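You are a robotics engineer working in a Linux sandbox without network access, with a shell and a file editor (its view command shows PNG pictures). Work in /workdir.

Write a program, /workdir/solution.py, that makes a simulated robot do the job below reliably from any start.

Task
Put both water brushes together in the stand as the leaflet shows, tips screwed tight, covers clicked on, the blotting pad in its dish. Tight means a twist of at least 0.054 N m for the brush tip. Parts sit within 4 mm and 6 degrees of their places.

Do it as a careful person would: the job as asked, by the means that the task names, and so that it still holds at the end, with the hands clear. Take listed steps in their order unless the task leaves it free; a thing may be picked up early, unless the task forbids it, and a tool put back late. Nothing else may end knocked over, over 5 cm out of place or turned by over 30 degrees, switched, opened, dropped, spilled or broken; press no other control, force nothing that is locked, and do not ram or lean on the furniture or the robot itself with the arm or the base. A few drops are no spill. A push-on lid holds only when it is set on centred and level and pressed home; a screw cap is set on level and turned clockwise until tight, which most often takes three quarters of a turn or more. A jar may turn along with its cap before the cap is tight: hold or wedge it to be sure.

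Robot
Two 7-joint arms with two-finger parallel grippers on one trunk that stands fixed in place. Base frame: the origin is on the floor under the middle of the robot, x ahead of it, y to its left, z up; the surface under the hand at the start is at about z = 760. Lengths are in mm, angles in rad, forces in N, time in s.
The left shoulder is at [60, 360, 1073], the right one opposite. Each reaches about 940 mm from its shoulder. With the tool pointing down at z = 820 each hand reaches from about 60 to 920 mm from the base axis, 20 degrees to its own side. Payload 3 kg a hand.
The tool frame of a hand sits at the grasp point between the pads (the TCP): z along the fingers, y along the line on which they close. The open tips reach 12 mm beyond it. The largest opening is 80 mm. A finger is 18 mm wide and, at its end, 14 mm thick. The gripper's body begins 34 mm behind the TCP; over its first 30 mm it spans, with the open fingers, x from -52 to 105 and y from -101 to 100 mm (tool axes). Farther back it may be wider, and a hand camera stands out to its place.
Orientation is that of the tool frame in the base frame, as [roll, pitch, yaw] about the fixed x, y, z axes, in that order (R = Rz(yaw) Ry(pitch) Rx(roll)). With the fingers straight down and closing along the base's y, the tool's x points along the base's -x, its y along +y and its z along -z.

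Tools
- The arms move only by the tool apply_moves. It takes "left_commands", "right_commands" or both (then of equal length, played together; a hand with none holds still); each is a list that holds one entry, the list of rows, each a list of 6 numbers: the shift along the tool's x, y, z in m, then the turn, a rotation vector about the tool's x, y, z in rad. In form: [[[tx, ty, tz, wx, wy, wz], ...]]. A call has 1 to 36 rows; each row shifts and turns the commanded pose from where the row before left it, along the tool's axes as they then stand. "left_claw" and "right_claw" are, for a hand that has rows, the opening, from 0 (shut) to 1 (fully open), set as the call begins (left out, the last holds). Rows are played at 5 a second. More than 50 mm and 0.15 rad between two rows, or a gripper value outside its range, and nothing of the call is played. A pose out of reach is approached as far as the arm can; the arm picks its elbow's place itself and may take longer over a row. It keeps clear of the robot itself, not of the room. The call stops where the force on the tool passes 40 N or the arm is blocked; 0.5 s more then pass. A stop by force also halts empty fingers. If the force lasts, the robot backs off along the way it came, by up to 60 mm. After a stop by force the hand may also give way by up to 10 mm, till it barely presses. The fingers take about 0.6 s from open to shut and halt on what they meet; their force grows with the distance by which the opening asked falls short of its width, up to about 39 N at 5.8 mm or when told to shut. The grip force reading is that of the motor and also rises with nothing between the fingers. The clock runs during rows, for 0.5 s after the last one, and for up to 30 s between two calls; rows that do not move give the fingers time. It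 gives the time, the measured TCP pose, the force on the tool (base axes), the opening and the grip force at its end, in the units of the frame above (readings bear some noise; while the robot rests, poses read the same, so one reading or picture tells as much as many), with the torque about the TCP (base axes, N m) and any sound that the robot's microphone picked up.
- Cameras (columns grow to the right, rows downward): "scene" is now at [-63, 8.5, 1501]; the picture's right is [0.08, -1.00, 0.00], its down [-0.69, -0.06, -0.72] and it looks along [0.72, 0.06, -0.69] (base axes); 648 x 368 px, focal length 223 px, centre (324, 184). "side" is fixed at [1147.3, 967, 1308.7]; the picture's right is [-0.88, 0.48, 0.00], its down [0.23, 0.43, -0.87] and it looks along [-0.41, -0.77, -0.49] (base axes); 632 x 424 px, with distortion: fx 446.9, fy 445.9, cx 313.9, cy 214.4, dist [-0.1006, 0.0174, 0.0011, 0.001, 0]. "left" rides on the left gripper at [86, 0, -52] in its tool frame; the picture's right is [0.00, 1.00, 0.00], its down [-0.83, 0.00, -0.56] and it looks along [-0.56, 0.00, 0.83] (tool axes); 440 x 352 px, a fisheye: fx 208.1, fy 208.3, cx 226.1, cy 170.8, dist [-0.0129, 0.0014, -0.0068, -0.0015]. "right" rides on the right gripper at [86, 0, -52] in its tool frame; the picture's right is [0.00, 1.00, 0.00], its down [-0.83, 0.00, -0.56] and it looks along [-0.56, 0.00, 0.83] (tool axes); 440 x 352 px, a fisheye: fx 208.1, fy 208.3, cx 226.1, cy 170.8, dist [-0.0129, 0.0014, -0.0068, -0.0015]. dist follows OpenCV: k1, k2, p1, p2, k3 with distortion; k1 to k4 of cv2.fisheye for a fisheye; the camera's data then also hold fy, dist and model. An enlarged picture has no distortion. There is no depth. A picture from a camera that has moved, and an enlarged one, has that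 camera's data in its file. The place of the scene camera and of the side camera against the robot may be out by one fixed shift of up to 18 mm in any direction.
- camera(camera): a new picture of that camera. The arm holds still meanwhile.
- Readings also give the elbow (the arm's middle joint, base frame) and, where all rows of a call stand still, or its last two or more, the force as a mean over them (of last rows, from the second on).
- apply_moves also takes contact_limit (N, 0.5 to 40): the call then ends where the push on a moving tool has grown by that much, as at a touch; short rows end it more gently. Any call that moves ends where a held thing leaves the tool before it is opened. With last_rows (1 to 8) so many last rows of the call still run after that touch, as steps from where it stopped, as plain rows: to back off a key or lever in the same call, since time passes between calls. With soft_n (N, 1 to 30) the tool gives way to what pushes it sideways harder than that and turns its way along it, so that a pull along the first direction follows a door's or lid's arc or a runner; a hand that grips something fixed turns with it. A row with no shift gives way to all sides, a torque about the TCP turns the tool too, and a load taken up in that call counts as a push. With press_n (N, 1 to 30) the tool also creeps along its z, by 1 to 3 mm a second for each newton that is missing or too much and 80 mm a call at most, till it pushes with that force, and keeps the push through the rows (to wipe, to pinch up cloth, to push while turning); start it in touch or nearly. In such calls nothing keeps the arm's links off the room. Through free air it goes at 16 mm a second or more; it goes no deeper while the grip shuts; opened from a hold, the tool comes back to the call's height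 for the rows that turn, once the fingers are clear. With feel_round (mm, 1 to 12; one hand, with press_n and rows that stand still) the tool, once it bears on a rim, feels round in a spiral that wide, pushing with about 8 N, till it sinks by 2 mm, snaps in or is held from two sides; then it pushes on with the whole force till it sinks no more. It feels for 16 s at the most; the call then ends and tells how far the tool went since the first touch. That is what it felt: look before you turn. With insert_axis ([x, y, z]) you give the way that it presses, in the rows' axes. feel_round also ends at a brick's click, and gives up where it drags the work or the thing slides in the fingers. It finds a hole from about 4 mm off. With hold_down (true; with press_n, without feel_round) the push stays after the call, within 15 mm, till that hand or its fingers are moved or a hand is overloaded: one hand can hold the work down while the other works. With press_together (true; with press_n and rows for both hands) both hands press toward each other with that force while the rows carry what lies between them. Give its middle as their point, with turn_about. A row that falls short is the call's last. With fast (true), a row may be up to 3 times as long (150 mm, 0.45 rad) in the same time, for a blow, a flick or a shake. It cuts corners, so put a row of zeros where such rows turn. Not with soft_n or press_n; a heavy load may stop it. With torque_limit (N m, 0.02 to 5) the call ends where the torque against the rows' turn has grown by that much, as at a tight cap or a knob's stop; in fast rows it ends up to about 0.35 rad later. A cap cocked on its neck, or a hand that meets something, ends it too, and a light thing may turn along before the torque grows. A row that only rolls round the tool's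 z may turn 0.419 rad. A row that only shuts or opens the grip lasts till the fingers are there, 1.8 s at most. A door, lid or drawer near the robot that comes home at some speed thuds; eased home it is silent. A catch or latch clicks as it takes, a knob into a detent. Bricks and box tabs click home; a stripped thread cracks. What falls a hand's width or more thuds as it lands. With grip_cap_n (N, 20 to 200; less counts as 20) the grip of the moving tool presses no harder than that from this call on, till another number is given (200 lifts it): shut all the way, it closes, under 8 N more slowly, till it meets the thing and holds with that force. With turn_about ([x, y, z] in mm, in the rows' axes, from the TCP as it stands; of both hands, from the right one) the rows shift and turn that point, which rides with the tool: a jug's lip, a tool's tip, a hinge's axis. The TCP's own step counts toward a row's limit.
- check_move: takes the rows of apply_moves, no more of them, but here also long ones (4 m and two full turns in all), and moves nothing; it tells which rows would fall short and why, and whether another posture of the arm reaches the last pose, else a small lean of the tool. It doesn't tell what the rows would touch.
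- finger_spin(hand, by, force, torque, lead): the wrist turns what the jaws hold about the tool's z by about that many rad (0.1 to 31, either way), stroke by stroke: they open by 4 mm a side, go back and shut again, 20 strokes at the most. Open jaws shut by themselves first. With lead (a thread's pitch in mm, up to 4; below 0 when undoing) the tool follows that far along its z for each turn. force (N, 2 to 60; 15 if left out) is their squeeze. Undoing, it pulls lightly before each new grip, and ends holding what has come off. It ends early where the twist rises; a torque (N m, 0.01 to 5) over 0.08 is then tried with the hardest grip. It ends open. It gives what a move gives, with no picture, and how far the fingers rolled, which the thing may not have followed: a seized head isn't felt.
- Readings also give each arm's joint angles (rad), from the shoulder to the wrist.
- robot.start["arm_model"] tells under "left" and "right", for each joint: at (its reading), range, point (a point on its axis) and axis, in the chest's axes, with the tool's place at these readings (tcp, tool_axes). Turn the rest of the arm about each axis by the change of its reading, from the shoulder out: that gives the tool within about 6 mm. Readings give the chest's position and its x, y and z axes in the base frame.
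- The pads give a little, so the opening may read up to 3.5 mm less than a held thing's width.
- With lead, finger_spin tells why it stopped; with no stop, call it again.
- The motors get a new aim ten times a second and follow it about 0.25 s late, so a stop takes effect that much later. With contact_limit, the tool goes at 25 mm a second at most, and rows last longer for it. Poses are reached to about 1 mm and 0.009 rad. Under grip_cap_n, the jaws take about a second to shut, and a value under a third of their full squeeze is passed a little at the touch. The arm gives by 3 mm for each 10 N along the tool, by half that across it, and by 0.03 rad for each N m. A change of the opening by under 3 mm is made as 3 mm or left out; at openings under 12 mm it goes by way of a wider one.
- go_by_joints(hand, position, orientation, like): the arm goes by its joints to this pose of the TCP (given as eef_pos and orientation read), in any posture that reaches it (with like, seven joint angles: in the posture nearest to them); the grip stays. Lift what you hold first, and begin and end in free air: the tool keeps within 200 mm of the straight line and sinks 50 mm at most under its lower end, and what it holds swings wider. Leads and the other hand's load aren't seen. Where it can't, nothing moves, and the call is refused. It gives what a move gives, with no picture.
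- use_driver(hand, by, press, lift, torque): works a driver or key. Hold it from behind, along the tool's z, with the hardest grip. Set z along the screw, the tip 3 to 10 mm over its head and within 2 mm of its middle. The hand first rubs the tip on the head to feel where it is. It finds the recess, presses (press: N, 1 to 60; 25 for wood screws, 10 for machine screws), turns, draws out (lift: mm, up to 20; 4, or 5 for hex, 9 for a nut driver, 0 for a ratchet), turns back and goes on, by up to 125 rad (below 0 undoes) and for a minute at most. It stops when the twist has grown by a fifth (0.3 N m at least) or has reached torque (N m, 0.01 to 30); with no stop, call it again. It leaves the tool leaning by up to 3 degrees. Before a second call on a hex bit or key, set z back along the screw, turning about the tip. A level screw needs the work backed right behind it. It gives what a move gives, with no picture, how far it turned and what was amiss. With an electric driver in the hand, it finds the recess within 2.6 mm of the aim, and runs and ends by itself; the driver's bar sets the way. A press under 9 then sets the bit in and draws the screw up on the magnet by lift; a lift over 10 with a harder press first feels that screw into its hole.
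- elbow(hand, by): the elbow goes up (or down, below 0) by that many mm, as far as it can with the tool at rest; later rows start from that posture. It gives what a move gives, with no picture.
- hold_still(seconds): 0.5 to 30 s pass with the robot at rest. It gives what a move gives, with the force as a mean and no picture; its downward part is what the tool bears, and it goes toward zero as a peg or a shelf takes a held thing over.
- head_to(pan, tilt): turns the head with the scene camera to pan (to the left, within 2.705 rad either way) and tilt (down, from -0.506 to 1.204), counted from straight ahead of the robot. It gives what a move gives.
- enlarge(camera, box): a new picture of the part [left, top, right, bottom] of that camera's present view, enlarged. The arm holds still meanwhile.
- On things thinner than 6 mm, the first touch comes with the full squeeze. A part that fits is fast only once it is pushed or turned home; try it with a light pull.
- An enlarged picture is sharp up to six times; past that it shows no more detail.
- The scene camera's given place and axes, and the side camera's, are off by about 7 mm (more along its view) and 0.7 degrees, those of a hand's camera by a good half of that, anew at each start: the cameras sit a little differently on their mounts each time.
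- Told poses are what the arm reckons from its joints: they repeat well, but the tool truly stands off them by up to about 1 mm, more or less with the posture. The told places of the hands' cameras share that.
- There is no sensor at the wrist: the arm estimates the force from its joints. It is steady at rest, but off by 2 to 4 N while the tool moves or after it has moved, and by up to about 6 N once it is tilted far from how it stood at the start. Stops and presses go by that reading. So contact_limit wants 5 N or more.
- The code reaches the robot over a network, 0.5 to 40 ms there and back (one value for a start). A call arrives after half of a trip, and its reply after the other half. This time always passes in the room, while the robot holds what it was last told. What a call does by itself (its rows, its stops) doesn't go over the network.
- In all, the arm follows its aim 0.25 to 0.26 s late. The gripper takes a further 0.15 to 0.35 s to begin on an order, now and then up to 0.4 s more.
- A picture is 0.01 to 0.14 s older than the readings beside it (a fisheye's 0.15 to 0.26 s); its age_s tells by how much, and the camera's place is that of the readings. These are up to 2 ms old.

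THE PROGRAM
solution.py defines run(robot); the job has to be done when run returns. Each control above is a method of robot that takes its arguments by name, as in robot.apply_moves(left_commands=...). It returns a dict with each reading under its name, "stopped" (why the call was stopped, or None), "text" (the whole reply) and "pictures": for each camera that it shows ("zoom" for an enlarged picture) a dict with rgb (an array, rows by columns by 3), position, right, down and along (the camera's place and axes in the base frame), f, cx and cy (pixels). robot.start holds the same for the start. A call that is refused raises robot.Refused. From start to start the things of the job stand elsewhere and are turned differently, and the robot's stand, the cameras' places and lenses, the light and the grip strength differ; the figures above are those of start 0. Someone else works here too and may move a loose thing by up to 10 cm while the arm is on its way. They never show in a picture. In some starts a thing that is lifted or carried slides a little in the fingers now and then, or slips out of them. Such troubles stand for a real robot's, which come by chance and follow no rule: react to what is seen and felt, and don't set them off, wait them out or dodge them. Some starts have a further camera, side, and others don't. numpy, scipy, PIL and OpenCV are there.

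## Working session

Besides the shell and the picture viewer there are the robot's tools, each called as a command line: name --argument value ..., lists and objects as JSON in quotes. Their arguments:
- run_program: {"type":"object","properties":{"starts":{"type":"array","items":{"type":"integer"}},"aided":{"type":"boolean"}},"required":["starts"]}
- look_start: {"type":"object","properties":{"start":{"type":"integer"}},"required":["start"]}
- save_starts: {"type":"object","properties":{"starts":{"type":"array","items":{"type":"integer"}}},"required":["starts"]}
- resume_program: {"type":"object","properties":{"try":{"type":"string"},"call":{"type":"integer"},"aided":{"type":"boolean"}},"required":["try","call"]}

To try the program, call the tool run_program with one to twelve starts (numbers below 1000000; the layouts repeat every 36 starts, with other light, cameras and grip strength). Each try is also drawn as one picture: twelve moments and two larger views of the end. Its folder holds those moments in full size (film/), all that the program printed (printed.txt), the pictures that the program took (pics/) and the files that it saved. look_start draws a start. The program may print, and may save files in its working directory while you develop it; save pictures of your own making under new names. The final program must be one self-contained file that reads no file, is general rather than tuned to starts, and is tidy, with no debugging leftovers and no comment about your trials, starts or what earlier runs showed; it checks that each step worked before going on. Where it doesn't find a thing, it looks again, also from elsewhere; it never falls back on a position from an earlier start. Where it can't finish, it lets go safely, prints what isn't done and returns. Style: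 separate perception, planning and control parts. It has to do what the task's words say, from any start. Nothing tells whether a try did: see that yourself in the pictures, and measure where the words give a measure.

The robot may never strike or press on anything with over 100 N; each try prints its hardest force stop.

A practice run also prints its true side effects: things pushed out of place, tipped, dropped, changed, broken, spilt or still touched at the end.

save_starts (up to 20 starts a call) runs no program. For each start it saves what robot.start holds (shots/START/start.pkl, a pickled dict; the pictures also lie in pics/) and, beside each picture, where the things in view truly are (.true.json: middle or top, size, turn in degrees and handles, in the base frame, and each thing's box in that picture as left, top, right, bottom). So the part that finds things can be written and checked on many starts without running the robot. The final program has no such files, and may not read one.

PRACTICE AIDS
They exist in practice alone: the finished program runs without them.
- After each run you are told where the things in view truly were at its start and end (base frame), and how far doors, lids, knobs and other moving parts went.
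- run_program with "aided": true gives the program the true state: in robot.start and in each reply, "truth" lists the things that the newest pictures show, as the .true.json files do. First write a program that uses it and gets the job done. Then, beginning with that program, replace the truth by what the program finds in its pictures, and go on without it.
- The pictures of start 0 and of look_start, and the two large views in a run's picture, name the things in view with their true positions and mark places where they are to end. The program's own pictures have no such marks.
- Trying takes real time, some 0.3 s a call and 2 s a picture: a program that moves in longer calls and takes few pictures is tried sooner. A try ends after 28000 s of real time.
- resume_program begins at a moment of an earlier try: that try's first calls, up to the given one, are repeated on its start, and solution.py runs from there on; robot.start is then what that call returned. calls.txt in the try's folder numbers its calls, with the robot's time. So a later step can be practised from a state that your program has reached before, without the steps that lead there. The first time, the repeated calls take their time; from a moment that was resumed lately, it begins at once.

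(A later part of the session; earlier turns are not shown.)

```bash
cd /workdir && sed -n 420,925p dev/src/f_task.py
```

```text
class Job(Bench):
    """The steps of the leaflet."""

    # Taking and shifting

    def reaches(self, part, grasp, boxes, push=None):
        """How each arm can get to a grasp, and on from it by a push. One that has been tried costs more."""
        tool = part.frame @ inverse(grasp.offset)
        way = way_in(self.arms[0].planner, tool, grasp, part, boxes)
        for arm in self.arms_near(part.hub) if way else ():
            shifts = [*way, np.zeros(3)] + ([] if push is None else [push])
            entries = arm.planner.entry([shifted(tool, shift) for shift in shifts], boxes, arm.planner.ready)
            if entries:
                tries = sum(alike(tool, tried) for tried in self.tried_grasps)
                cost = grasp.cost + 0.5 * entries[0][0] + len(way) - 1 + 2 * tries
                yield Reach(arm, grasp, way, [joints for _, joints in entries], cost, push)

    def choose_grasp(self, part, for_seating, extra=(), without=()):
        """The best reach for a part that an arm can make, or None."""
        present = self.boxes(part, *without)
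        boxes, options = present + list(extra), []
        for grasp in itertools.islice(clear_grasps(part, boxes, for_seating, self.chains), 400):
            if options and (len(options) > 5 or grasp.cost > min(option.cost for option in options) - 1.5):
                break
            for reach in self.reaches(part, grasp, boxes):
                if not for_seating:
                    options.append(reach)
                elif len(reach.way) == 1:
                    held = centred(grasp.offset, part.shape, grasp.width)
                    for cost, _, _ in seatings(reach.arm.planner, part, held, grasp.width, self.stand, present,
                                               reach.postures[0], spare=1.5)[:1]:
                        options.append(replace(reach, cost=reach.cost + 0.5 * cost))
        return min(options, key=lambda option: option.cost, default=None)

    def choose_shove(self, part):
        """The best push of a rod to where it can be grasped, or half of the way there; or None."""
        boxes, options = self.boxes(part), []
        leeway = Leeway(boxes, part.hub, 210)
        for end, way, frame in shove_ways(part, self.board, boxes):
            for share in (1, 0.5):
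                push = way * share
                grasps = itertools.islice(clear_shoves(part, end, push, leeway, self.chains), 12)
                reach = next((reach for grasp in grasps for reach in self.reaches(part, grasp, boxes, push)), None)
                if reach:
                    after = self.choose_grasp(Part(part.shape, part.colour, frame), False, without=[part])
                    if after:
                        effort = np.linalg.norm(way) / 60 + difference(frame, part.frame)[1] / (8 * DEG) + 4 / share
                        options.append(replace(reach, cost=0.4 * reach.cost + effort + after.cost))
                    break
        return min(options, key=lambda option: option.cost, default=None)

    def last_look(self, arm, part):
        """Measures a part from where the hand hovers over it; gives the move from its former pose."""
        view = arm.look(part.extent(10))
        guess = facing_frame(part) if part.shape.round else part.frame
        upright = np.abs(guess[2, :3]) > 0.7
        spread = np.concatenate([np.where(upright, 0.3, 1.8), np.where(upright, 0.06, 0.01)])
        spread[5] *= not part.shape.round
        fit = fit_part([view], part, guess, spread, self.others(part), self.screens(part), part.shape.hub)
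        change = fit.frame @ inverse(guess)
        if not fit.credible or np.linalg.norm(transform(change, part.hub) - part.hub) > 4:
            part.sure = False
            raise Trouble(f'the {part.name} is no longer where it was')
        part.frame = change @ part.frame
        if part.shape is COVER and open_at_foot([view], part.frame, self.screens(part)) < -0.5:
            part.frame = end_for_end(part.frame, COVER)
            raise Trouble(f'the {part.name} lies the other way round')
        return change

    def close_on(self, arm, part, grasp, tool):
        """Lowers the open fingers round a part and shuts them.

        For a shallow grasp they feel for the floor. A part that is wedged askew comes free when it is lifted a little.
        """
        arm.settle(shifted(tool, Z * 22), 0.5)
        part.sure = False
        shallow = grasp.bite < SURE_BITE
        if arm.touch(shifted(tool, Z * 3)) or arm.touch(shifted(tool, Z * -2.5 * shallow), step=0.8):
            if arm.tool[2, 3] - tool[2, 3] > min(2.5, grasp.bite + 0.7):
                raise Trouble(f'the fingers met something on their way to the {part.name}')
            arm.move(shifted(arm.tool, Z * (0.3 if shallow else 1.0)))
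        arm.grip(0, grip_cap_n=GENTLE_GRIP)
        hold = Hold(arm, part, centred(inverse(arm.tool) @ part.frame, part.shape, grasp.width), grasp.width)
        if hold.askew():
            arm.move(shifted(arm.tool, Z * 5), step=1)
        if hold.lost() or hold.askew():
            arm.grip(grasp.opening)
            raise Trouble(f'the fingers did not close on the {part.name}')
        self.hold = hold

    @contextlib.contextmanager
    def hovering(self, part, reach):
        """Brings a hand over a part, and afterwards back the same way. Gives the tool's pose at the part."""
        arm, tool = reach.arm, part.frame @ inverse(reach.grasp.offset)
        self.tried_grasps.append(tool.copy())
        arm.grip(reach.grasp.opening, grip_cap_n=FULL_GRIP)
        self.go(arm, reach.postures, shifted(tool, reach.way[0]))
        passed = reach.way[:1]
        try:
            for shift in reach.way[1:]:
                arm.move(shifted(tool, shift), step=12)
                passed.append(shift)
            yield tool
        finally:
            for shift in reversed(passed):
                arm.move(shifted(tool, shift), step=12)

    def take(self, part, reach):
        """Grips a part where a last look shows it."""
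        with self.hovering(part, reach) as tool:
            seen = self.last_look(reach.arm, part) @ tool
            tool[:] = shifted(seen, Z * (tool - seen)[2, 3])
            self.close_on(reach.arm, part, reach.grasp, tool)

    def shove(self, part, reach):
        """Pushes a rod along the bench with the back of a finger."""
        arm, way = reach.arm, reach.push
        with self.hovering(part, reach) as tool:
            arm.settle(shifted(tool, Z * 22), 0.5)
            part.sure = False
            if arm.touch(tool, step=1.5):
                if arm.tool[2, 3] - tool[2, 3] > 3:
                    raise Trouble(f'the fingers met something on their way to the {part.name}')
                arm.move(shifted(arm.tool, Z * 1.5))
            start = arm.aim
            arm.touch(shifted(start, way + unit(way) * SHOVE_RUN_UP), step=3)
            part.frame = shifted(part.frame, (arm.tool - start)[:3, 3] - unit(way) * SHOVE_RUN_UP)
            arm.move(start, step=12)

    def ways_to_lay(self):
        """Free places for the held part, best first: its pose, the tool's, a gap that the hand needs, and postures."""
        hold = self.hold
        arm, part, boxes = hold.arm, hold.part, self.boxes()
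        places = resting_places(part, self.board, boxes)[:150]
        for lift, frame in itertools.product((6, 12, 20), places):
            tools = [frame @ symmetry @ inverse(hold.offset) for symmetry in symmetries(part.shape)]
            for tool in sorted(tools, key=lambda tool: tool[2, 2])[:4 if part.shape is PAD else 1]:
                if arm.planner.hand_gap(shifted(tool, Z * lift), hold.width + 12, boxes) > 1:
                    stations = [shifted(tool, Z * HOVER), shifted(tool, Z * (lift - 6))]
                    entries = arm.planner.entry(stations, boxes, arm.joints)
                    if entries:
                        yield frame, tool, lift, [joints for _, joints in entries]

    def lay_down(self):
        """Lays the held part on a free place from which it can be taken for seating."""
        hold = self.hold
        arm, part = hold.arm, hold.part
        brushes = brush_boxes(self.stand) if part.shape.round else []
        options = []
        for frame, tool, lift, postures in itertools.islice(self.ways_to_lay(), 30):
            reach = self.choose_grasp(Part(part.shape, part.colour, frame), True, brushes)
            tries = sum(other is part and difference(frame, tried)[0] < 30 for other, tried in self.tried_places)
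            cost = lift / 2 + len(options) / 10 + 6 * tries + (reach.cost if reach else 50)
            options.append((cost, frame, tool, lift, postures))
            if len(options) > 2 and min(option[0] for option in options) < 9:
                break
        for _, frame, tool, lift, postures in sorted(options, key=lambda option: option[0]):
            if self.travel(arm, postures, shifted(tool, Z * HOVER)):
                arm.move(shifted(tool, Z * (lift + 6)))
                arm.touch(shifted(tool, Z * -4), force=6, step=1.0)
                arm.grip(hold.width + 12)
                part.frame, self.hold = frame, None
                self.tried_places.append((part, frame))
                arm.move(shifted(arm.tool, Z * HOVER), step=12)
                return
        raise Trouble(f'there is no place to lay the {part.name}')

    def set_down(self):
        """Lowers the held part onto whatever is below it, and lets go."""
        hold = self.hold
        arm = hold.arm
        arm.touch(shifted(arm.tool, Z * (TABLE_HEIGHT - arm.tool[2, 3])), force=6)
        arm.grip(hold.width + 12)
        hold.part.frame, self.hold = None, None
        arm.move(shifted(arm.tool, Z * HOVER), step=12)

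    def free_hand(self):
        if self.hold:
            try:
                self.lay_down()
            except Trouble:
                self.recover()
                if self.hold:
                    self.set_down()

    def in_the_way(self, part):
        """A loose neighbour that keeps the hands from a part and can itself be taken, or None."""
        near = sorted((other for other in self.others(part) if not other.seated),
                      key=lambda other: np.linalg.norm(other.hub - part.hub))
        near = [other for other in near if np.linalg.norm(other.hub - part.hub) < 130]
        for group in [[other] for other in near] + [near] * (len(near) > 1):
            if self.choose_grasp(part, False, without=group):
                for other in group:
                    if self.choose_grasp(other, False):
                        return other
        return None

    def shift(self, part):
        """Brings a located part that lies badly to a better place, or else clears its side."""
        reach = self.choose_grasp(part, for_seating=False)
        if reach is None and (neighbour := self.in_the_way(part)):
            part = neighbour
            self.locate(part)
            reach = self.choose_grasp(part, for_seating=False)
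        shove = self.choose_shove(part) if part.shape is not PAD and (reach is None or reach.cost > 14) else None
        if shove and (reach is None or shove.cost < reach.cost):
            self.shove(part, shove)
        elif reach:
            self.take(part, reach)
            self.lay_down()
        else:
            raise Trouble(f'the {part.name} cannot be reached')

    def fetch(self, part):
        """Takes a part in a grasp that is good for seating it, shifting it first where it has to."""
        self.free_hand()
        for _ in range(6):
            self.locate(part)
            reach = self.choose_grasp(part, for_seating=True)
            if reach is not None:
                self.take(part, reach)
                if part.shape is not PAD:
                    reach.arm.grip(0, grip_cap_n=FULL_GRIP)
                return
            self.shift(part)
        raise Trouble(f'the {part.name} cannot be taken the right way round')

    def make_room(self, part):
        """Shifts a part that the upright brushes would later keep the hand from."""
        brushes, barrels = brush_boxes(self.stand), [other for other in self.parts if other.shape is BARREL]
        self.free_hand()
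        if part.frame is not None and min(box.distance(part.hub + Z * 50) for box in brushes) > 125:
            return
        for _ in range(3):
            self.locate(part)
            for for_seating in (True, False):
                reach = self.choose_grasp(part, for_seating, brushes, barrels)
                if reach and reach.grasp.cost < 7:
                    return
            self.shift(part)

    # Seating

    def look_past_hand(self, arm, points):
        """A view of points near the holding hand, which may hide some of them."""
        hold = self.hold
        if hold.lost():
            raise Trouble(f'the {hold.part.name} slipped out')
        hold.part.frame = hold.frame
        view = arm.look(points)
        if arm is not hold.arm:
            view.screens += hand_boxes(hold.arm.tool, hold.arm.opening)
        return view

    def measure_seat(self, arm):
        """Where a hand's camera sees the seat of the held part; None if it does not."""
        part = self.hold.part
        carried = part.shape.boxes(self.hold.frame)
        if part.kind in ('pad', 'barrel'):
            low, high = (-112, -10) if part.shape is PAD else (-54, 57)
            view = self.look_past_hand(arm, transform(self.stand, corners((-40, low, -8), (40, high, 0))))
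            screens = [box for other in self.others() for box in other.shape.boxes(other.frame)] + carried
            fit = fit_stand([view], self.stand, screens, spread=(3, 3, 0, 0, 0, 0.02), reaches=(12, 8, 5, 3, 2))
            return seat_of(part, fit.frame) if fit.support > 0.45 else None
        below = self.below(part)
        standing = Part(standing_shape(part.colour, part.kind == 'cover'), part.colour, seat_of(below[0], self.stand))
        view = self.look_past_hand(arm, standing.extent(5))
        height = TIP_SET_ON if part.kind == 'tip' else COVER_HOME
        fit = fit_part([view], standing, standing.frame, (1.2, 1.2, 0, 0.006, 0.006, 0.05),
                       [part, *labels(self.stand)], self.screens(*below) + carried, Z * height)
        return pose(transform(fit.frame, Z * height), self.stand[:3, :3]) if fit.credible else None

    def line_up(self, symmetry, watcher):
        """Lines the held part up over its seat, as its own hand and the watcher see both.

        Gives the tool's pose for seating.
        """
        hold = self.hold
        arm, part = hold.arm, hold.part
        eyes = [arm, watcher] if watcher else [arm]
        outlook, via, *_ = seating_stations(seat_of(part, self.stand) @ symmetry @ inverse(hold.offset), part)
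        if difference(arm.tool, outlook)[0] > 10:
            arm.move(via)
        arm.move(outlook)
        seats = [self.measure_seat(eye) for eye in eyes]
        around = self.stand[:3, 3] + corners((-150, -150, 0), (150, 150, 0))
        if seats[-1] is None and self.track_stand(self.look_past_hand(eyes[-1], around)):
            raise Trouble('the stand has been moved')
        if all(seat is None for seat in seats):
            raise Trouble(f'the seat of the {part.name} cannot be made out')
        seats = [seat if seat is not None else next(seen for seen in seats if seen is not None) for seat in seats]
        arm.move(via)
        for _ in range(3):
            before = hold.offset
            arm.settle(seating_stations(seats[0] @ symmetry @ inverse(before), part)[2], 1.0)
            part.frame = hold.frame
            views = [self.look_past_hand(eye, part.extent(7)) for eye in eyes]
            for view, seat in zip(views, seats):
                view.frame = shifted(view.frame, (seats[0] - seat)[:3, 3])
            self.look_in_hand(views)
            distance, angle = difference(before, hold.offset)
            if distance < 2 and angle < 2 * DEG:
                break
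        return seats[0] @ symmetry @ inverse(hold.offset)

    def lower(self, tool, aside):
        """Lowers the held part into its seat; tells whether it went down all the way."""
        arm, kind = self.hold.arm, self.hold.part.kind
        tool = shifted(tool, aside)
        arm.settle(shifted(tool, Z * (ENTRY[kind] + 3)), 0.25)
        if not arm.touch(shifted(tool, Z * 5), step=1.5):
            arm.touch(shifted(tool, Z * -3), step=0.8)
        if self.hold.lost():
            raise Trouble(f'the {self.hold.part.name} slipped out')
        return arm.tool[2, 3] - tool[2, 3] < {'pad': 3.5, 'barrel': 4, 'tip': 2.2, 'cover': 4}[kind]

    def seat(self, part):
        """Takes a part and sets it into its seat."""
        if self.hold is None or self.hold.part is not part:
            self.fetch(part)
        hold = self.hold
        arm = hold.arm
        ways = seatings(arm.planner, part, hold.offset, hold.width, self.stand, self.boxes(), arm.joints)
        if not ways:
            self.lay_down()
            raise Trouble(f'the {part.name} sat badly in the fingers')
        symmetry = ways[0][1]
        seat = seat_of(part, self.stand)
        stations = seating_stations(seat @ symmetry @ inverse(hold.offset), part)
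        self.go(arm, [joints for _, twin, joints in ways if twin is symmetry], stations[0])
        watcher = self.post_watcher(transform(seat, Z * ENTRY[part.kind]), stations[0], stations[2])
        for aside in ((0, 0), (0, 0), (0.9, 0), (-0.9, 0)):
            tool = self.line_up(symmetry, watcher)
            if self.lower(tool, np.array([*aside, 0])):
                break
            arm.move(shifted(arm.tool, Z * (tool[2, 3] + ENTRY[part.kind] + 12 - arm.tool[2, 3])), step=6)
        else:
            self.lay_down()
            raise Trouble(f'the {part.name} would not go into its seat')
        if part.kind == 'cover':
            part.fastened = any(arm.press(force) for force in (16, 24, 30))
        self.let_go(part)
        self.confirm([part], watcher)
        self.rest(self.other(arm))

    def let_go(self, part):
        arm = self.hold.arm
        arm.grip(self.hold.width + (7 if part.kind == 'pad' else 11))
        part.frame, part.sure, part.seated, part.screwed_turns = seat_of(part, self.stand), True, True, 0.0
        self.hold = None
        away = Z * 50 if part.kind == 'pad' else -arm.tool[:3, 2] * 45 + Z * 10
        arm.move(shifted(arm.tool, away), step=10)

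    # Fastening

    def reach_over(self, place, opening):
        """Brings a hand, fingers down, above a point over the brushes; gives the arm and its pose at the point."""
        boxes, options = self.boxes(), []
        for arm in self.arms_near(place):
            for heading in np.arange(0, 360, 45) * DEG:
                tool = pose(place, axes(-Z, level(heading)))
                for cost, joints in arm.planner.entry([shifted(tool, Z * 55), tool], boxes, arm.planner.ready)[:1]:
                    options.append((cost + 2 * abs(joints[6] - arm.planner.ready[6]), arm, tool, joints))
        if not options:
            raise Trouble('no hand reaches over the stand')
        _, arm, tool, joints = min(options, key=lambda option: option[0])
        arm.grip(opening, grip_cap_n=FULL_GRIP)
        self.go(arm, [joints], shifted(tool, Z * 55))
        return arm, tool

    def see_seated(self, arm, part, spread):
        """Measures a part on its barrel from where the hand is."""
        view = arm.look(part.extent(10))
        below = self.below(part)
        screens = self.screens(part, *below)
        return fit_part([view], part, part.frame, spread, below, screens, part.shape.hub)

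    @staticmethod
    def spin_tight(arm, tip, lowest):
        """Turns a tip until the twist has stopped the hand twice at the thread's end; tells whether it has.

        Between the rounds the hand goes back over the middle of the hole, no deeper than its lowest pose.
        """
        stops, room = 0, arm.tool[2, 3] - lowest[2, 3]
        for squeeze in [15] * 3 + [25] * 9:
            lead = {'lead': THREAD_PITCH} if room > 0.7 else {}
            rolled, tight = arm.spin(2 * math.pi, force=squeeze, torque=TIGHTENING_TWIST, **lead)
            tip.screwed_turns += rolled / (2 * math.pi)
            stops = stops + 1 if tight and rolled < 0.3 else int(tight)
            room = np.clip(arm.tool[2, 3] - lowest[2, 3], 0, max(0, room))
            arm.move(shifted(lowest, Z * room))
            if stops >= 2 and tip.screwed_turns > 0.75 * THREAD_TURNS:
                return True
        return False

    def screw(self, tip):
        """Screws a tip tight from above, and turns its barrel back to the middle of its play."""
        grip_height = 26.0
        arm, tool = self.reach_over(transform(seat_of(tip, self.stand), Z * grip_height), 28)
        fit = self.see_seated(arm, tip, (1.5, 1.5, 0.7, 0.01, 0.01, 0))
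        if not fit.credible:
            self.confirm([tip])
            raise Trouble(f'the {tip.name} cannot be made out from above')
        lowest = shifted(tool, Z * (TIP_HOME - TIP_SET_ON))
        tool = shifted(tool, (transform(fit.frame, Z * 15) - tool[:3, 3]) * (1, 1, 0))
        arm.settle(shifted(tool, Z * 14))
        if arm.touch(tool, step=1.5):
            arm.move(shifted(arm.tool, Z * 2.5))
        tip.fastened = self.spin_tight(arm, tip, lowest)
        if tip.fastened:
            tip.frame = place_of(tip, self.stand)
            arm.grip(0, grip_cap_n=20)
            arm.move(nudged(arm.tool, [0, 0, 0, 0, 0, -4.5 * DEG]))
        arm.grip(28)
        arm.move(shifted(arm.tool, Z * 55), step=12)
        if not tip.fastened:
            raise Trouble(f'the {tip.name} did not come tight')

    def push_home(self, cover):
        """Presses a cover down with the shut fingers until it clicks."""
        arm, tool = self.reach_over(transform(cover.frame, Z * (COVER.length + FINGER_REACH)), 0)
        arm.settle(shifted(tool, Z * 15))
        arm.touch(shifted(tool, Z * -4), step=1.0)
        cover.fastened = any(arm.press(force) for force in (22, 30))
        arm.move(shifted(arm.tool, Z * 55), step=12)
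        if not cover.fastened:
            raise Trouble(f'the {cover.name} did not click')

    # The order of the work

    def recover(self):
        """Notes a part that has slipped out, and gets a hand that is down among the things clear again."""
        self.link.call('hold_still', seconds=1.5)
        if self.hold and self.hold.lost():
            self.hold.part.frame, self.hold.part.sure, self.hold = None, False, None
        for arm in self.arms:
            if self.leaflet is not None and arm.planner.hand_gap(arm.tool, arm.opening, self.boxes()) < 15:
                roofed = arm.planner.hand_gap(shifted(arm.tool, Z * 50), arm.opening, leaflet_boxes(self.leaflet)) < 5
                arm.aim = arm.tool
                for shift in (Z * 15, Z * 10 - Y * 70) if roofed else (Z * 50,):
                    arm.touch(shifted(arm.tool, shift), force=15, step=5)

    def persist(self, step, *arguments, attempts=6):
        """Tries a step several times; a held part gets a new grasp after every second failure."""
        for attempt in range(attempts):
            try:
                if attempt:
                    self.recover()
                    if attempt % 2 == 0:
                        self.free_hand()
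                return step(*arguments)
            except Trouble as trouble:
                print(f'Setback: {trouble}.')
                if attempt == attempts - 1:
                    raise

    def fit(self, part):
        if not part.seated:
            self.seat(part)
        if part.kind == 'tip' and not part.fastened:
            self.screw(part)
        if part.kind == 'cover' and not part.fastened:
            self.push_home(part)

    def assemble(self):
        """Fits all parts that are not fitted yet, in the leaflet's order, and looks the result over."""
        for part in self.parts:
            if part.kind == 'barrel' and not any(other.seated for other in self.parts[1:]):
                for later in self.parts[3:]:
                    with contextlib.suppress(Trouble):
                        self.persist(self.make_room, later, attempts=3)
            self.persist(self.fit, part)
        self.confirm([part for part in self.parts if part.kind in ('pad', 'cover')])

    def work(self):
        self.persist(self.get_bearings)
        self.persist(self.survey)
        self.persist(self.assemble, attempts=2)

    def undone(self):
        return [part.name for part in self.parts
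                if not part.seated or (part.kind in ('tip', 'cover') and not part.fastened)]

    def finish(self):
        """Lays down what is still held and takes the hands clear."""
        for step in (self.recover, self.free_hand, lambda: self.rest(*self.arms)):
            try:
                step()
            except Trouble as trouble:
                print(f'While clearing up: {trouble}.')


def run(robot):
    job = Job(robot)
    try:
        job.work()
    except Trouble as trouble:
        print(f'Giving up: {trouble}.')
    finally:
        job.finish()
    print(f'Not done: {", ".join(job.undone())}.' if job.undone() else 'Done.')
```

```bash
cd /workdir && cat dev/src/e_control.py
```

```text
# ======================================================================================
# Control
# ======================================================================================

class Link:
    """Calls the robot and keeps its newest readings."""

    def __init__(self, robot):
        self.robot, self.readings = robot, dict(robot.start)

    def call(self, name, **arguments):
        try:
            reply = getattr(self.robot, name)(**arguments)
        except self.robot.Refused as refusal:
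            raise Trouble(f'{name} was refused: {refusal}') from refusal
        self.readings.update(reply)
        return reply

    def enlarge(self, camera, pixels, limits):
        """A picture of the part of a camera's view that holds these pixels."""
        middle = (pixels.min(axis=0) + pixels.max(axis=0)) / 2
        half = min(max(18, np.ptp(pixels, axis=0).max() / 2), min(limits) / 2)
        middle = np.clip(middle, half, np.array(limits) - half)
        box = [int(round(value)) for value in (*(middle - half), *(middle + half))]
        return self.call('enlarge', camera=camera, box=box)['pictures']['zoom']


class Arm:
    """One arm with its gripper and camera."""

    MAX_ROWS = 36
    REST_ROW = [0.0] * 6

    def __init__(self, link, side):
        start = link.robot.start
        self.link, self.side = link, side
        chest = pose(start['chest position'], np.array(start['chest axes']).T)
        self.planner = Planner(Chain(start['arm_model'][side], chest, -1 if side == 'left' else 1))
        self.lens = start['pictures'][side]
        self.aim = self.tool
        self.told_mount = inverse(self.tool) @ camera_pose(self.lens)
        self.correction = np.eye(4)
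        self.balance = None

    def reading(self, name):
        return np.array(self.link.readings[f'{self.side}_{name}'], float)

    @property
    def tool(self):
        return pose(self.reading('eef_pos'), Rotation.from_euler('xyz', self.reading('orientation')).as_matrix())

    @property
    def joints(self):
        return self.reading('joint angles')

    @property
    def opening(self):
        return float(self.reading('gripper_width'))

    @property
    def mount(self):
        return self.told_mount @ self.correction

    def boxes(self):
        """The links and the hand, for the other arm to keep clear of."""
        balls = zip(*self.planner.chain.spheres(self.joints))
        links = [Box(pose(middle), np.full(3, radius), radius) for middle, radius in balls]
        return links + hand_boxes(self.tool, self.opening) + [Box.spanning(self.tool, (-52, -18, -80), (106, 18, -37))]

    def play(self, rows, **options):
        for first in range(0, len(rows), self.MAX_ROWS):
            options[f'{self.side}_commands'] = [rows[first:first + self.MAX_ROWS]]
            reply = self.link.call('apply_moves', **options)
            if reply['stopped']:
                break
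        return reply

    def rows_to(self, goal, step):
        distance, angle = difference(self.aim, goal)
        count = max(1, math.ceil(max(distance / step, angle / 0.12)))
        stations = [between(self.aim, goal, k / count) for k in range(count + 1)]
        steps = [inverse(first) @ second for first, second in zip(stations, stations[1:])]
        return [[*(step[:3, 3] / 1000).tolist(), *turn_vector(step[:3, :3]).tolist()] for step in steps]

    def move(self, goal, step=25):
        """A straight move through free air."""
        reply = self.play(self.rows_to(goal, step) + [self.REST_ROW] * 2)
        self.aim = goal
        if reply['stopped']:
            self.aim = self.tool
            raise Trouble(f'the {self.side} arm was stopped: {reply["stopped"]}')

    def settle(self, goal, tolerance=0.35, step=25):
        """A straight move, corrected until the readings agree with the goal."""
        self.move(goal, step)
        for _ in range(3):
            distance, angle = difference(self.tool, goal)
            if distance < tolerance and angle < tolerance / 70:
                break
            self.aim = self.tool
            self.move(goal, step)

    def touch(self, goal, force=7.0, step=2.0):
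        """Moves gently towards a goal; tells whether something was met on the way."""
        reply = self.play(self.rows_to(goal, step), contact_limit=force)
        self.aim = self.tool if reply['stopped'] else goal
        return bool(reply['stopped'])

    def press(self, force):
        """Pushes straight down with a force; tells whether a snap was heard."""
        reply = self.play([self.REST_ROW] * 10, press_n=force, insert_axis=(-self.tool[2, :3]).tolist())
        self.aim = self.tool
        return 'snap' in reply['text'] or 'click' in reply['text']

    def grip(self, opening, **options):
        options[f'{self.side}_claw'] = opening / FULL_OPENING
        self.play([self.REST_ROW] * 6, **options)

    def swing(self, joints, goal=None):
        """Goes to a posture by the joints; tells whether the robot took the order."""
        if goal is None:
            goal = self.planner.chain.forward(joints)[0][0]
        try:
            reply = self.link.call('go_by_joints', hand=self.side, position=goal[:3, 3].tolist(), like=joints.tolist(),
                                   orientation=roll_pitch_yaw(goal[:3, :3]))
        except Trouble:
            return False
        self.aim = goal
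        if reply['stopped']:
            self.aim = self.tool
            raise Trouble(f'the {self.side} arm was stopped: {reply["stopped"]}')
        return True

    def spin(self, angle, **options):
        """Screws what the fingers hold; gives how far they rolled and whether the twist stopped them."""
        reply = self.link.call('finger_spin', hand=self.side, by=angle, **options)
        self.aim = self.tool
        lines = [line for line in reply['text'].splitlines() if line.startswith('fingers rolled')]
        rolled = abs(float(lines[0].split(':')[1].split()[0])) if lines else 0.0
        return rolled, 'twist' in (reply['stopped'] or '')

    def look(self, points):
        """An enlarged picture that holds these points."""
        self.link.call('hold_still', seconds=0.5)
        local = transform(inverse(self.tool @ self.mount), points)
        radius = np.maximum(np.linalg.norm(local[:, :2], axis=1, keepdims=True), 1e-9)
        pixels = local[:, :2] / radius * np.arctan2(radius, local[:, 2:]) * self.lens['f']
        height, width = self.lens['rgb'].shape[:2]
        picture = self.link.enlarge(self.side, pixels + (self.lens['cx'], self.lens['cy']), (width, height))
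        return View(picture, self.correction, self.balance, hand_boxes(self.tool, self.opening))
```

```bash
cd /workdir && sed -n 250,620p dev/src/d_planning.py
```

```text
def viewing_poses(mount, target, direction, distance):
    """Tool poses from which the hand's camera sees a target along a direction, clear of the fingers."""
    ray = unit((0, -math.tan(12 * DEG), 1))
    in_camera = axes(ray, X)
    for roll in np.arange(0, 360, 30) * DEG:
        rotation = axes(direction, X + 0.01 * Y) @ turn(Z * roll) @ in_camera.T
        yield pose(target - unit(direction) * distance, rotation) @ inverse(mount)


class Relief:
    """The heights of the tops of boxes round a place, for something that comes straight down."""

    def __init__(self, boxes, middle, reach, step, margin):
        self.low, self.step = middle[:2] - reach, step
        ground = plane_grid(np.eye(4), self.low, self.low + 2 * reach, step)
        heights = np.zeros(ground.shape[:2], np.float32)
        for box in boxes:
            cells = (transform(box.frame, corners(-box.half, box.half))[:, :2] - self.low) / step
            window = tuple(slice(max(0, int(low)), max(0, int(high) + 2))
                           for low, high in zip(cells.min(axis=0), cells.max(axis=0)))
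            enter, leave = box.passage(ground[window], Z)
            heights[window] = np.maximum(heights[window], np.where(enter < leave, leave, 0))
        size = 2 * round(margin / step) + 1
        self.heights = cv2.dilate(heights, cv2.getStructuringElement(cv2.MORPH_ELLIPSE, (size, size)))

    def clearance(self, tools, points):
        """For each tool pose, the least height over the relief of points in the tool's frame."""
        points = placed(tools, points)
        cells = np.clip((points[..., :2] - self.low) / self.step + 0.5, 0, len(self.heights) - 1).astype(int)
        return (points[..., 2] - self.heights[cells[..., 0], cells[..., 1]]).min(axis=1)


class Leeway:
    """Tests many poses of the hand at once against the boxes round a place."""

    def __init__(self, boxes, middle, reach):
        low = [box for box in boxes if not box.overhangs]
        self.roofs = [box for box in boxes if box.overhangs and box.distance(middle) < reach + 130]
        self.snug, self.roomy = Relief(low, middle, reach, 0.5, 1.0), Relief(low, middle, reach, 1.0, 3.0)
        self.under_hand = Relief(low, middle, reach + 90, 2.0, 4.0)

    def fingers_clear(self, tools, openings, points=FINGER_POINTS, roomy=False):
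        finger, relief = points + openings[:, None, None] * Y / 2, self.roomy if roomy else self.snug
        return np.all([relief.clearance(tools, finger * (1, side, 1)) > 0.3 for side in (-1, 1)], axis=0)

    def hand_gaps(self, tools):
        gaps = [box.distance(placed(tools, HAND_POINTS)).min(axis=1) for box in self.roofs]
        return np.min([self.under_hand.clearance(tools, HAND_POINTS), *gaps], axis=0)


@dataclass
class Grasp:
    """A way to take a part: its pose in the tool frame, and the openings before and on it.

    The bite is how far the fingers reach past the line on which they bear.
    """
    offset: np.ndarray
    opening: float
    width: float
    bite: float
    cost: float


@dataclass
class Candidates:
    """Many grasps at once. Those of one family differ only in depth and opening."""
    tools: np.ndarray
    openings: np.ndarray
    widths: np.ndarray
    bites: np.ndarray
    costs: np.ndarray
    families: np.ndarray

    def __getitem__(self, chosen):
        return Candidates(*(column[chosen] for column in vars(self).values()))

    def __add__(self, other):
        other.families += self.families.max() + 1
        return Candidates(*map(np.concatenate, zip(vars(self).values(), vars(other).values())))

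    def within_reach(self, chains):
        return self[np.any([chain.may_reach(self.tools) for chain in chains], axis=0)]

    def best(self, part, hand_gaps, seen):
        """The best grasp of each family not yet seen in which the hand has room, best first."""
        costs = self.costs + np.maximum(0, 12 - hand_gaps) / 4
        for k in np.argsort(costs):
            if hand_gaps[k] > Planner.HAND_MARGIN and self.families[k] not in seen:
                seen.add(self.families[k])
                offset = inverse(self.tools[k]) @ part.frame
                yield Grasp(offset, self.openings[k], self.widths[k], self.bites[k], costs[k])


def facing_frame(part):
    """A rod's pose, turned about its axis so that x points up, or to the robot if the rod stands on end.

    A barrel's is turned as nearly so as its sides allow.
    """
    frame = part.frame
    outward = Z if abs(frame[2, 2]) < 0.9 else -X
    if part.shape.round:
        return pose(frame[:3, 3], axes(frame[:3, 2], outward))
    return max((frame @ pose(rotation=turn(Z * k * math.pi / 2)) for k in range(4)),
               key=lambda turned: turned[:3, 0] @ outward)


SURE_BITE, LEAST_BITE = 2.4, 0.5


def bite_on(offsets, rotations):
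    """For each turn of the tool, how far the fingers' faces reach past the best of some points."""
    local = offsets @ rotations
    return np.minimum(9 - np.abs(local[..., 0]), FINGER_REACH - local[..., 2]).max(axis=1)


def shallowness(bites):
    return np.maximum(0, 6.5 - bites) ** 2 / 5 + 4 * np.maximum(0, SURE_BITE - bites)


def wedging(part, boxes, skew, station):
    """How deep fingers that stand askew would drive a rod into the boxes as they turn it about a station."""
    heights, radii = np.transpose([(height, radius) for radius, _, low, high, _ in part.shape.bounds
                                   for height in np.linspace(low + 4, high - 4, 4)])
    before, after = (nudged(facing_frame(part), [0, 0, 0, angle, 0, 0], Z * station) for angle in (0, skew))
    gaps = [Planner.gap(transform(frame, np.outer(heights, Z)), boxes, radii) for frame in (before, after)]
    return max(0, min(0, gaps[0]) - gaps[1])


@dataclass
class Grip:
    """A stretch of a rod that the fingers may take: its width, its ends, and the places on it to aim at."""
    width: float
    first: float
    last: float
    stations: tuple


SEATING_GRIPS = {'barrel': Grip(17, 10, 80, (50, 44, 56)), 'tip': Grip(16, 2, 16, (10, 8, 13)),
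                 'cover': Grip(15, 2, 44, (26, 31, 21, 36))}
SHIFTING_GRIPS = {'barrel': Grip(17, 10, 80, (44, 34, 54)), 'tip': Grip(16, 2, 16, (10, 5, 15, 0, 19, 22, -3)),
                  'cover': Grip(15, 2, 44, (24, 15, 33, 6, 42))}


def rod_grasps(part, boxes, for_seating):
    """Grasps across a lying rod.

    For seating, the camera is on the side of the rod's top and the hand leans that way, so that it
    points a little down when the rod stands. Any other grasp will do to shift the rod.
    """
    frame, grip = facing_frame(part), (SEATING_GRIPS if for_seating else SHIFTING_GRIPS)[part.kind]
    width = 13 if part.shape is BARREL and abs(frame[:3, 0] @ part.frame[:3, 0]) < 0.5 else grip.width
    if for_seating:
        rolls, skews = ((0, -8, 8), (0, -9, 9, -18, 18)) if part.shape.round else ((0,), (0,))
        choices = (14, 7, 21, 0, 28, -7), rolls, skews, (0,), grip.stations, (10, 8, 6.5, 5, 3.7, 2.5), (5, 2.5)
    else:
        skews = (0, -16, 16, -32, 32) if part.shape.round else (0,)
        choices = (range(-56, 57, 7), (0, -6, 6, -13, 13, -21, 21), skews, (0, 180), grip.stations,
                   (8, 5, 3.3, 2.2, 1.4, 0.8), (5, 2))
    lean, roll, skew, flip, station, reach, room = combinations(*choices)
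    rotations = turns(X, skew * DEG) @ turns(Z, roll * DEG) @ turns(Y, -lean * DEG) @ axes(-X, Z) @ turns(Z, flip * DEG)
    depth = FINGER_REACH - reach + np.maximum(0, 6.5 - reach) * 1.5 * np.tan(np.abs(lean) * DEG)
    places = np.outer(station, Z) - rotations[:, :, 2] * depth[:, None]
    flanks = unit(rotations[:, :, 1] * (1, 1, 0)) * width / 2
    heights = np.outer(np.linspace(grip.first, grip.last, 15), Z)
    bites = np.min([bite_on(heights + (side * flanks - places)[:, None], rotations) for side in (-1, 1)], axis=0)
    if for_seating:
        bites = np.minimum(bites, FINGER_REACH - depth)
    openings = width / np.cos(skew * DEG) + 18 * np.abs(np.tan(skew * DEG)) + 2 * room
    costs = (np.abs(lean - 12 * for_seating) / 12 + np.abs(roll) / 8 + np.abs(skew) / 9
             + np.abs(station - grip.stations[0]) / 8 + (5 - room) / 2.5 + shallowness(bites) - reach / 100)
    for angle, height in itertools.product(skews, grip.stations):
        costs[(skew == angle) & (station == height)] += wedging(part, boxes, angle * DEG, height)
    families = np.arange(len(costs)) // (len(choices[-1]) * len(choices[-2]))
    found = Candidates(frame @ poses(places, rotations), openings, np.full(len(costs), width), bites, costs, families)
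    return found[bites >= (SURE_BITE if for_seating else LEAST_BITE)]


def end_grasps(part):
    """Grasps of a lying cover by its two ends, to shift it."""
    lean, flip, aside, depth = combinations(range(-42, 43, 7), (-90, 90), (0, -4, 4, -8, 8), (4, 6, 8, 10, 12))
    rotations = turns(Z, lean * DEG) @ axes(-X, Z) @ turns(Z, flip * DEG)
    places = part.shape.middle + np.outer(aside, Y) - rotations[:, :, 2] * depth[:, None]
    costs = 1 + np.abs(lean) / 15 + np.abs(aside) / 3 + depth / 2
    widths = np.full(len(costs), part.shape.length)
    return Candidates(facing_frame(part) @ poses(places, rotations), widths + 8, widths, FINGER_REACH + 3 - depth,
                      costs, np.arange(len(costs)) // 5)


def pad_grasps(part):
    """Grasps of the pad by two sides that leave the fingers above the dish's rim."""
    twins = np.array(symmetries(PAD))
    twin, lean, room = combinations(range(len(twins)), (0, -12, 12, -25, 25, -45, 45), (7, 3))
    rotations = turns(Y, lean * DEG) @ axes(-Z, X)
    lowest = FINGER_REACH * np.cos(lean * DEG) + 9 * np.abs(np.sin(lean * DEG))
    places = np.outer(12.5 + lowest, Z) - np.outer(rotations[:, 0, 2] * 6, X)
    widths = np.full(len(twin), 40.0)
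    return Candidates(part.frame @ twins[twin] @ poses(places, rotations), widths + 2 * room, widths, widths / 4,
                      np.abs(lean) / 12 + (7 - room) / 3, np.arange(len(twin)) // 2)


def candidate_grasps(part, boxes, for_seating):
    """The grasps of a part from above, best first."""
    found = pad_grasps(part) if part.shape is PAD else rod_grasps(part, boxes, for_seating)
    if part.shape is COVER and not for_seating:
        found = found + end_grasps(part)
    found = found[found.tools[:, 2, 2] < -0.5]
    return found[np.argsort(found.costs, kind='stable')]


def clear_grasps(part, boxes, for_seating, chains):
    """The grasps of a part within some arms' reach in which the hand touches nothing else, about best first."""
    leeway, seen = Leeway(boxes, part.hub, 90), set()
    candidates = candidate_grasps(part, boxes, for_seating).within_reach(chains)
    ends = corners((-9, 0, FINGER_REACH), (9, 14, FINGER_REACH))[::2]
    for first in range(0, len(candidates.costs), 3000):
        batch = candidates[first:first + 3000]
        for points, share in itertools.product((ends, FINGER_POINTS), (1, 0.5, 0)):
            openings = share * batch.openings + (1 - share) * batch.widths
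            batch = batch[leeway.fingers_clear(batch.tools, openings, points)]
        batch.costs += 1.5 * ~leeway.fingers_clear(batch.tools, batch.openings, roomy=True)
        yield from batch.best(part, leeway.hand_gaps(batch.tools), seen)


def alike(first, second):
    """Whether the fingers stand about the same way in two tool poses."""
    agreement = np.abs((first[:3, 1:3] * second[:3, 1:3]).sum(axis=0))
    return difference(first, second)[0] < 5 and agreement.min() > math.cos(10 * DEG)


SHOVE_RUN_UP = 6.0


def shove_ways(part, board, boxes):
    """The free ways along which a lying rod can be pushed by a blunt end: the end, the way, and the rod's pose then."""
    ends = [(0.0, 1)] + [(part.shape.length, -1)] * (part.shape is COVER)
    floor = part.hub[2] - 7
    walls = [box for box in boxes if transform(box.frame, corners(-box.half, box.half))[:, 2].max() > floor + 2]
    for (height, sign), swerve, length in itertools.product(ends, range(-24, 25, 6), (12, 20, 30, 45, 63, 95, 125)):
        end = transform(part.frame, Z * height)
        way = length * level(heading_of(sign * part.frame[:3, 2]) + swerve * DEG)
        frame = pose(end + way, turn(Z * swerve * DEG)) @ pose(-end) @ part.frame
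        path = np.linspace(part.hub, transform(frame, part.shape.middle), 20)
        on_table = transform(inverse(board) @ frame, part.shape.hub)[0] > TABLE_EDGE + 34
        if on_table and Planner.gap(path, walls) > 4:
            yield end, way, frame


def clear_shoves(part, end, way, leeway, chains):
    """The poses in which the back of a finger can push a rod's end along a way, as grasps, best first."""
    lean, pitch, flip, opening, aside, height = combinations(
        range(-42, 43, 7), (0, -10, 10), (-90, 90), (0, FULL_OPENING), (0, -4, 4, -8, 8), (-5, -2, 0))
    rotations = turns(Z, lean * DEG) @ turns(Y, pitch * DEG) @ axes(-X, Z) @ turns(Z, flip * DEG)
    edges = np.outer(np.sign(rotations[:, 2, 1]) * (opening / 2 + 14), Y) + Z * FINGER_REACH
    aims = np.column_stack([height + 9 * np.abs(np.sin(lean * DEG)), aside, np.full(len(lean), -SHOVE_RUN_UP)])
    places = aims - (rotations @ edges[..., None])[..., 0]
    bites = bite_on(-(places + Z * SHOVE_RUN_UP)[:, None], rotations)
    costs = np.abs(lean) / 20 + np.abs(pitch) / 8 + np.maximum(0, 3 - bites) + opening / 80
    tools = pose(end, axes(way, Z)) @ poses(places, rotations)
    batch = Candidates(tools, opening, opening, bites, costs, np.arange(len(costs)) // 15)
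    batch = batch[bites > -3].within_reach(chains)
    shifts = [pose(way * share) for share in np.linspace(0, 1, 2 + int(np.linalg.norm(way) / 12))]
    for shift in shifts:
        batch = batch[leeway.fingers_clear(shift @ batch.tools, batch.openings)]
    return batch.best(part, np.min([leeway.hand_gaps(shift @ batch.tools) for shift in shifts], axis=0), set())


HOVER = 45.0


def way_in(planner, tool, grasp, part, boxes):
    """The shifts from a grasp's pose by which the hand comes to it, or None.

    It comes straight down, or else from the right where something hangs over the place.
    """
    load = transform(grasp.offset, part.shape.skin())

    def clear(way, among, margin=0):
        path = np.vstack([np.linspace(start, end, 2 + int(np.linalg.norm(end - start) / 10))
                          for start, end in zip(way, way[1:])])
        return all(planner.hand_gap(shifted(tool, shift), grasp.opening, among) > margin
                   and planner.gap(transform(shifted(tool, shift), load), among) > 2 for shift in path)

    roofs = [box for box in boxes if box.overhangs]
    hover = max(HOVER, transform(tool, load)[:, 2].max() - tool[2, 3] + 35)
    if clear([Z * 10, Z * (hover + 60)], roofs):
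        return [Z * hover]
    for lift, aside in itertools.product((24, 34), (60, 90, 120, 150)):
        way = [Z * (HOVER + 10) - Y * aside, Z * lift - Y * aside, Z * lift]
        if clear([Z * 10, way[-1]], roofs) and clear([way[0] + Z * 80, way[0]], roofs, 15) and clear(way, boxes):
            return way
    return None


def centred(offset, shape, width):
    """A part's pose in the tool frame once the fingers have squared it up between them."""
    axis = offset[:3, 2]
    if shape is PAD or width == shape.length:
        normal = max((sign * column for column in offset[:3, :3].T for sign in (-1, 1)), key=lambda v: v[1])
        pivot, correction = transform(offset, shape.middle), np.cross(normal, Y)
    else:
        pivot = offset[:3, 3] - axis * (axis @ offset[:3, 3])
        correction = np.cross(axis, unit(axis * (1, 0, 1)))
    angle = math.asin(min(1.0, np.linalg.norm(correction)))
    squared = nudged(np.eye(4), [0, -pivot[1], 0, *(correction / np.sinc(angle / math.pi))], pivot) @ offset
    if shape is BARREL:
        roll = math.remainder(math.atan2(squared[1, 1], squared[1, 0]), math.pi / 2)
        squared = squared @ pose(rotation=turn(Z * roll))
    return squared


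def nearest_twin(frame, reference, shape):
    """Of the poses that look the same as a pose, the one nearest to a reference."""
    if shape.round:
        return pose(frame[:3, 3], axes(frame[:3, 2], reference[:3, 0]))
    return min((frame @ symmetry for symmetry in symmetries(shape)), key=lambda twin: difference(twin, reference)[1])


# How far above its seat a part first meets something.
ENTRY = {'pad': 10.0, 'barrel': SEAT_DEPTH, 'tip': 4.5, 'cover': 40.0}


def seating_stations(tool, part):
    """Tool poses for a look at the seat, for the way on from there, for a look at the part, and for the seat."""
    above = shifted(tool, Z * (ENTRY[part.kind] + 22))
    if part.shape is PAD:
        away, rise = -30 * unit(tool[:3, 0] * (1, 1, 0)), 16
    else:
        back = -unit(tool[:3, 2] * (1, 1, 0))
        away = 90 * back + 36 * np.sign(HOLES[part.colour]) * np.cross(back, Z)
        rise = -32 if part.shape is COVER else 16
    return [shifted(above, away + Z * rise), shifted(above, away + Z * max(rise, 0)), above, tool]


def seatings(planner, part, offset, width, stand, boxes, current, spare=0.0):
    """The ways to bring a held part into its seat, best first: cost, symmetry and first posture."""
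    options = []
    for symmetry in symmetries(part.shape):
        tool = seat_of(part, stand) @ symmetry @ inverse(offset)
        astray = 0 if part.shape is PAD else angle_between(tool[:3, 2] * (1, 1, 0), stand[:3, 0])
        if astray < 100 * DEG and tool[2, 2] < 0.2:
            gap = planner.hand_gap(tool, width + 10, boxes)
            if gap > spare:
                options.append((3 * astray + max(0, 4 - gap) / 3, symmetry, tool))
    found = []
    for cost, symmetry, tool in sorted(options, key=lambda option: option[0])[:4]:
        found += [(cost + effort, symmetry, joints)
                  for effort, joints in planner.entry(seating_stations(tool, part), boxes, current)]
    return sorted(found, key=lambda option: option[0])


def resting_places(part, board, boxes):
    """Free poses in which to lay a part, on the board's front or on the table to its right, best first."""
    laid = Part(part.shape, part.colour, lying(part.shape, np.zeros(3), 0))
    usual = inverse(candidate_grasps(laid, [], True).tools[0]) @ laid.frame
    tall = [box for box in boxes if box.frame[2, 3] > board[2, 3] - STAND_TO_BOARD]
    spots = [*itertools.product((-88, -72, -96, -104), range(-210, 130, 12), [-STAND_TO_BOARD]),
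             *itertools.product((-110, -70, -30), (-305,), [-STAND_TO_TABLE])]
    places = []
    for spot, heading in itertools.product(spots, np.arange(0, 360, 30) * DEG):
        local = lying(part.shape, np.array(spot), heading)
        frame, skin = board @ local, transform(local, part.shape.skin())
        overhang = np.max(BOARD_LOW - skin[:, :2]) * (spot[2] == -STAND_TO_BOARD)
        gap = Planner.gap(transform(board, skin), tall)
        if gap > 8 and overhang < (30 if part.shape is BARREL else 4):
            cramped = Planner.gap(transform(frame @ inverse(usual), HAND_POINTS), tall) < 8
            places.append((1.5 * abs(heading - math.pi) + max(0, 30 - gap) / 6 + abs(frame[1, 3]) / 80
                           + abs(spot[0] + 88) / 30 + 10 * cramped, frame))
    return [frame for _, frame in sorted(places, key=lambda place: place[0])]
```

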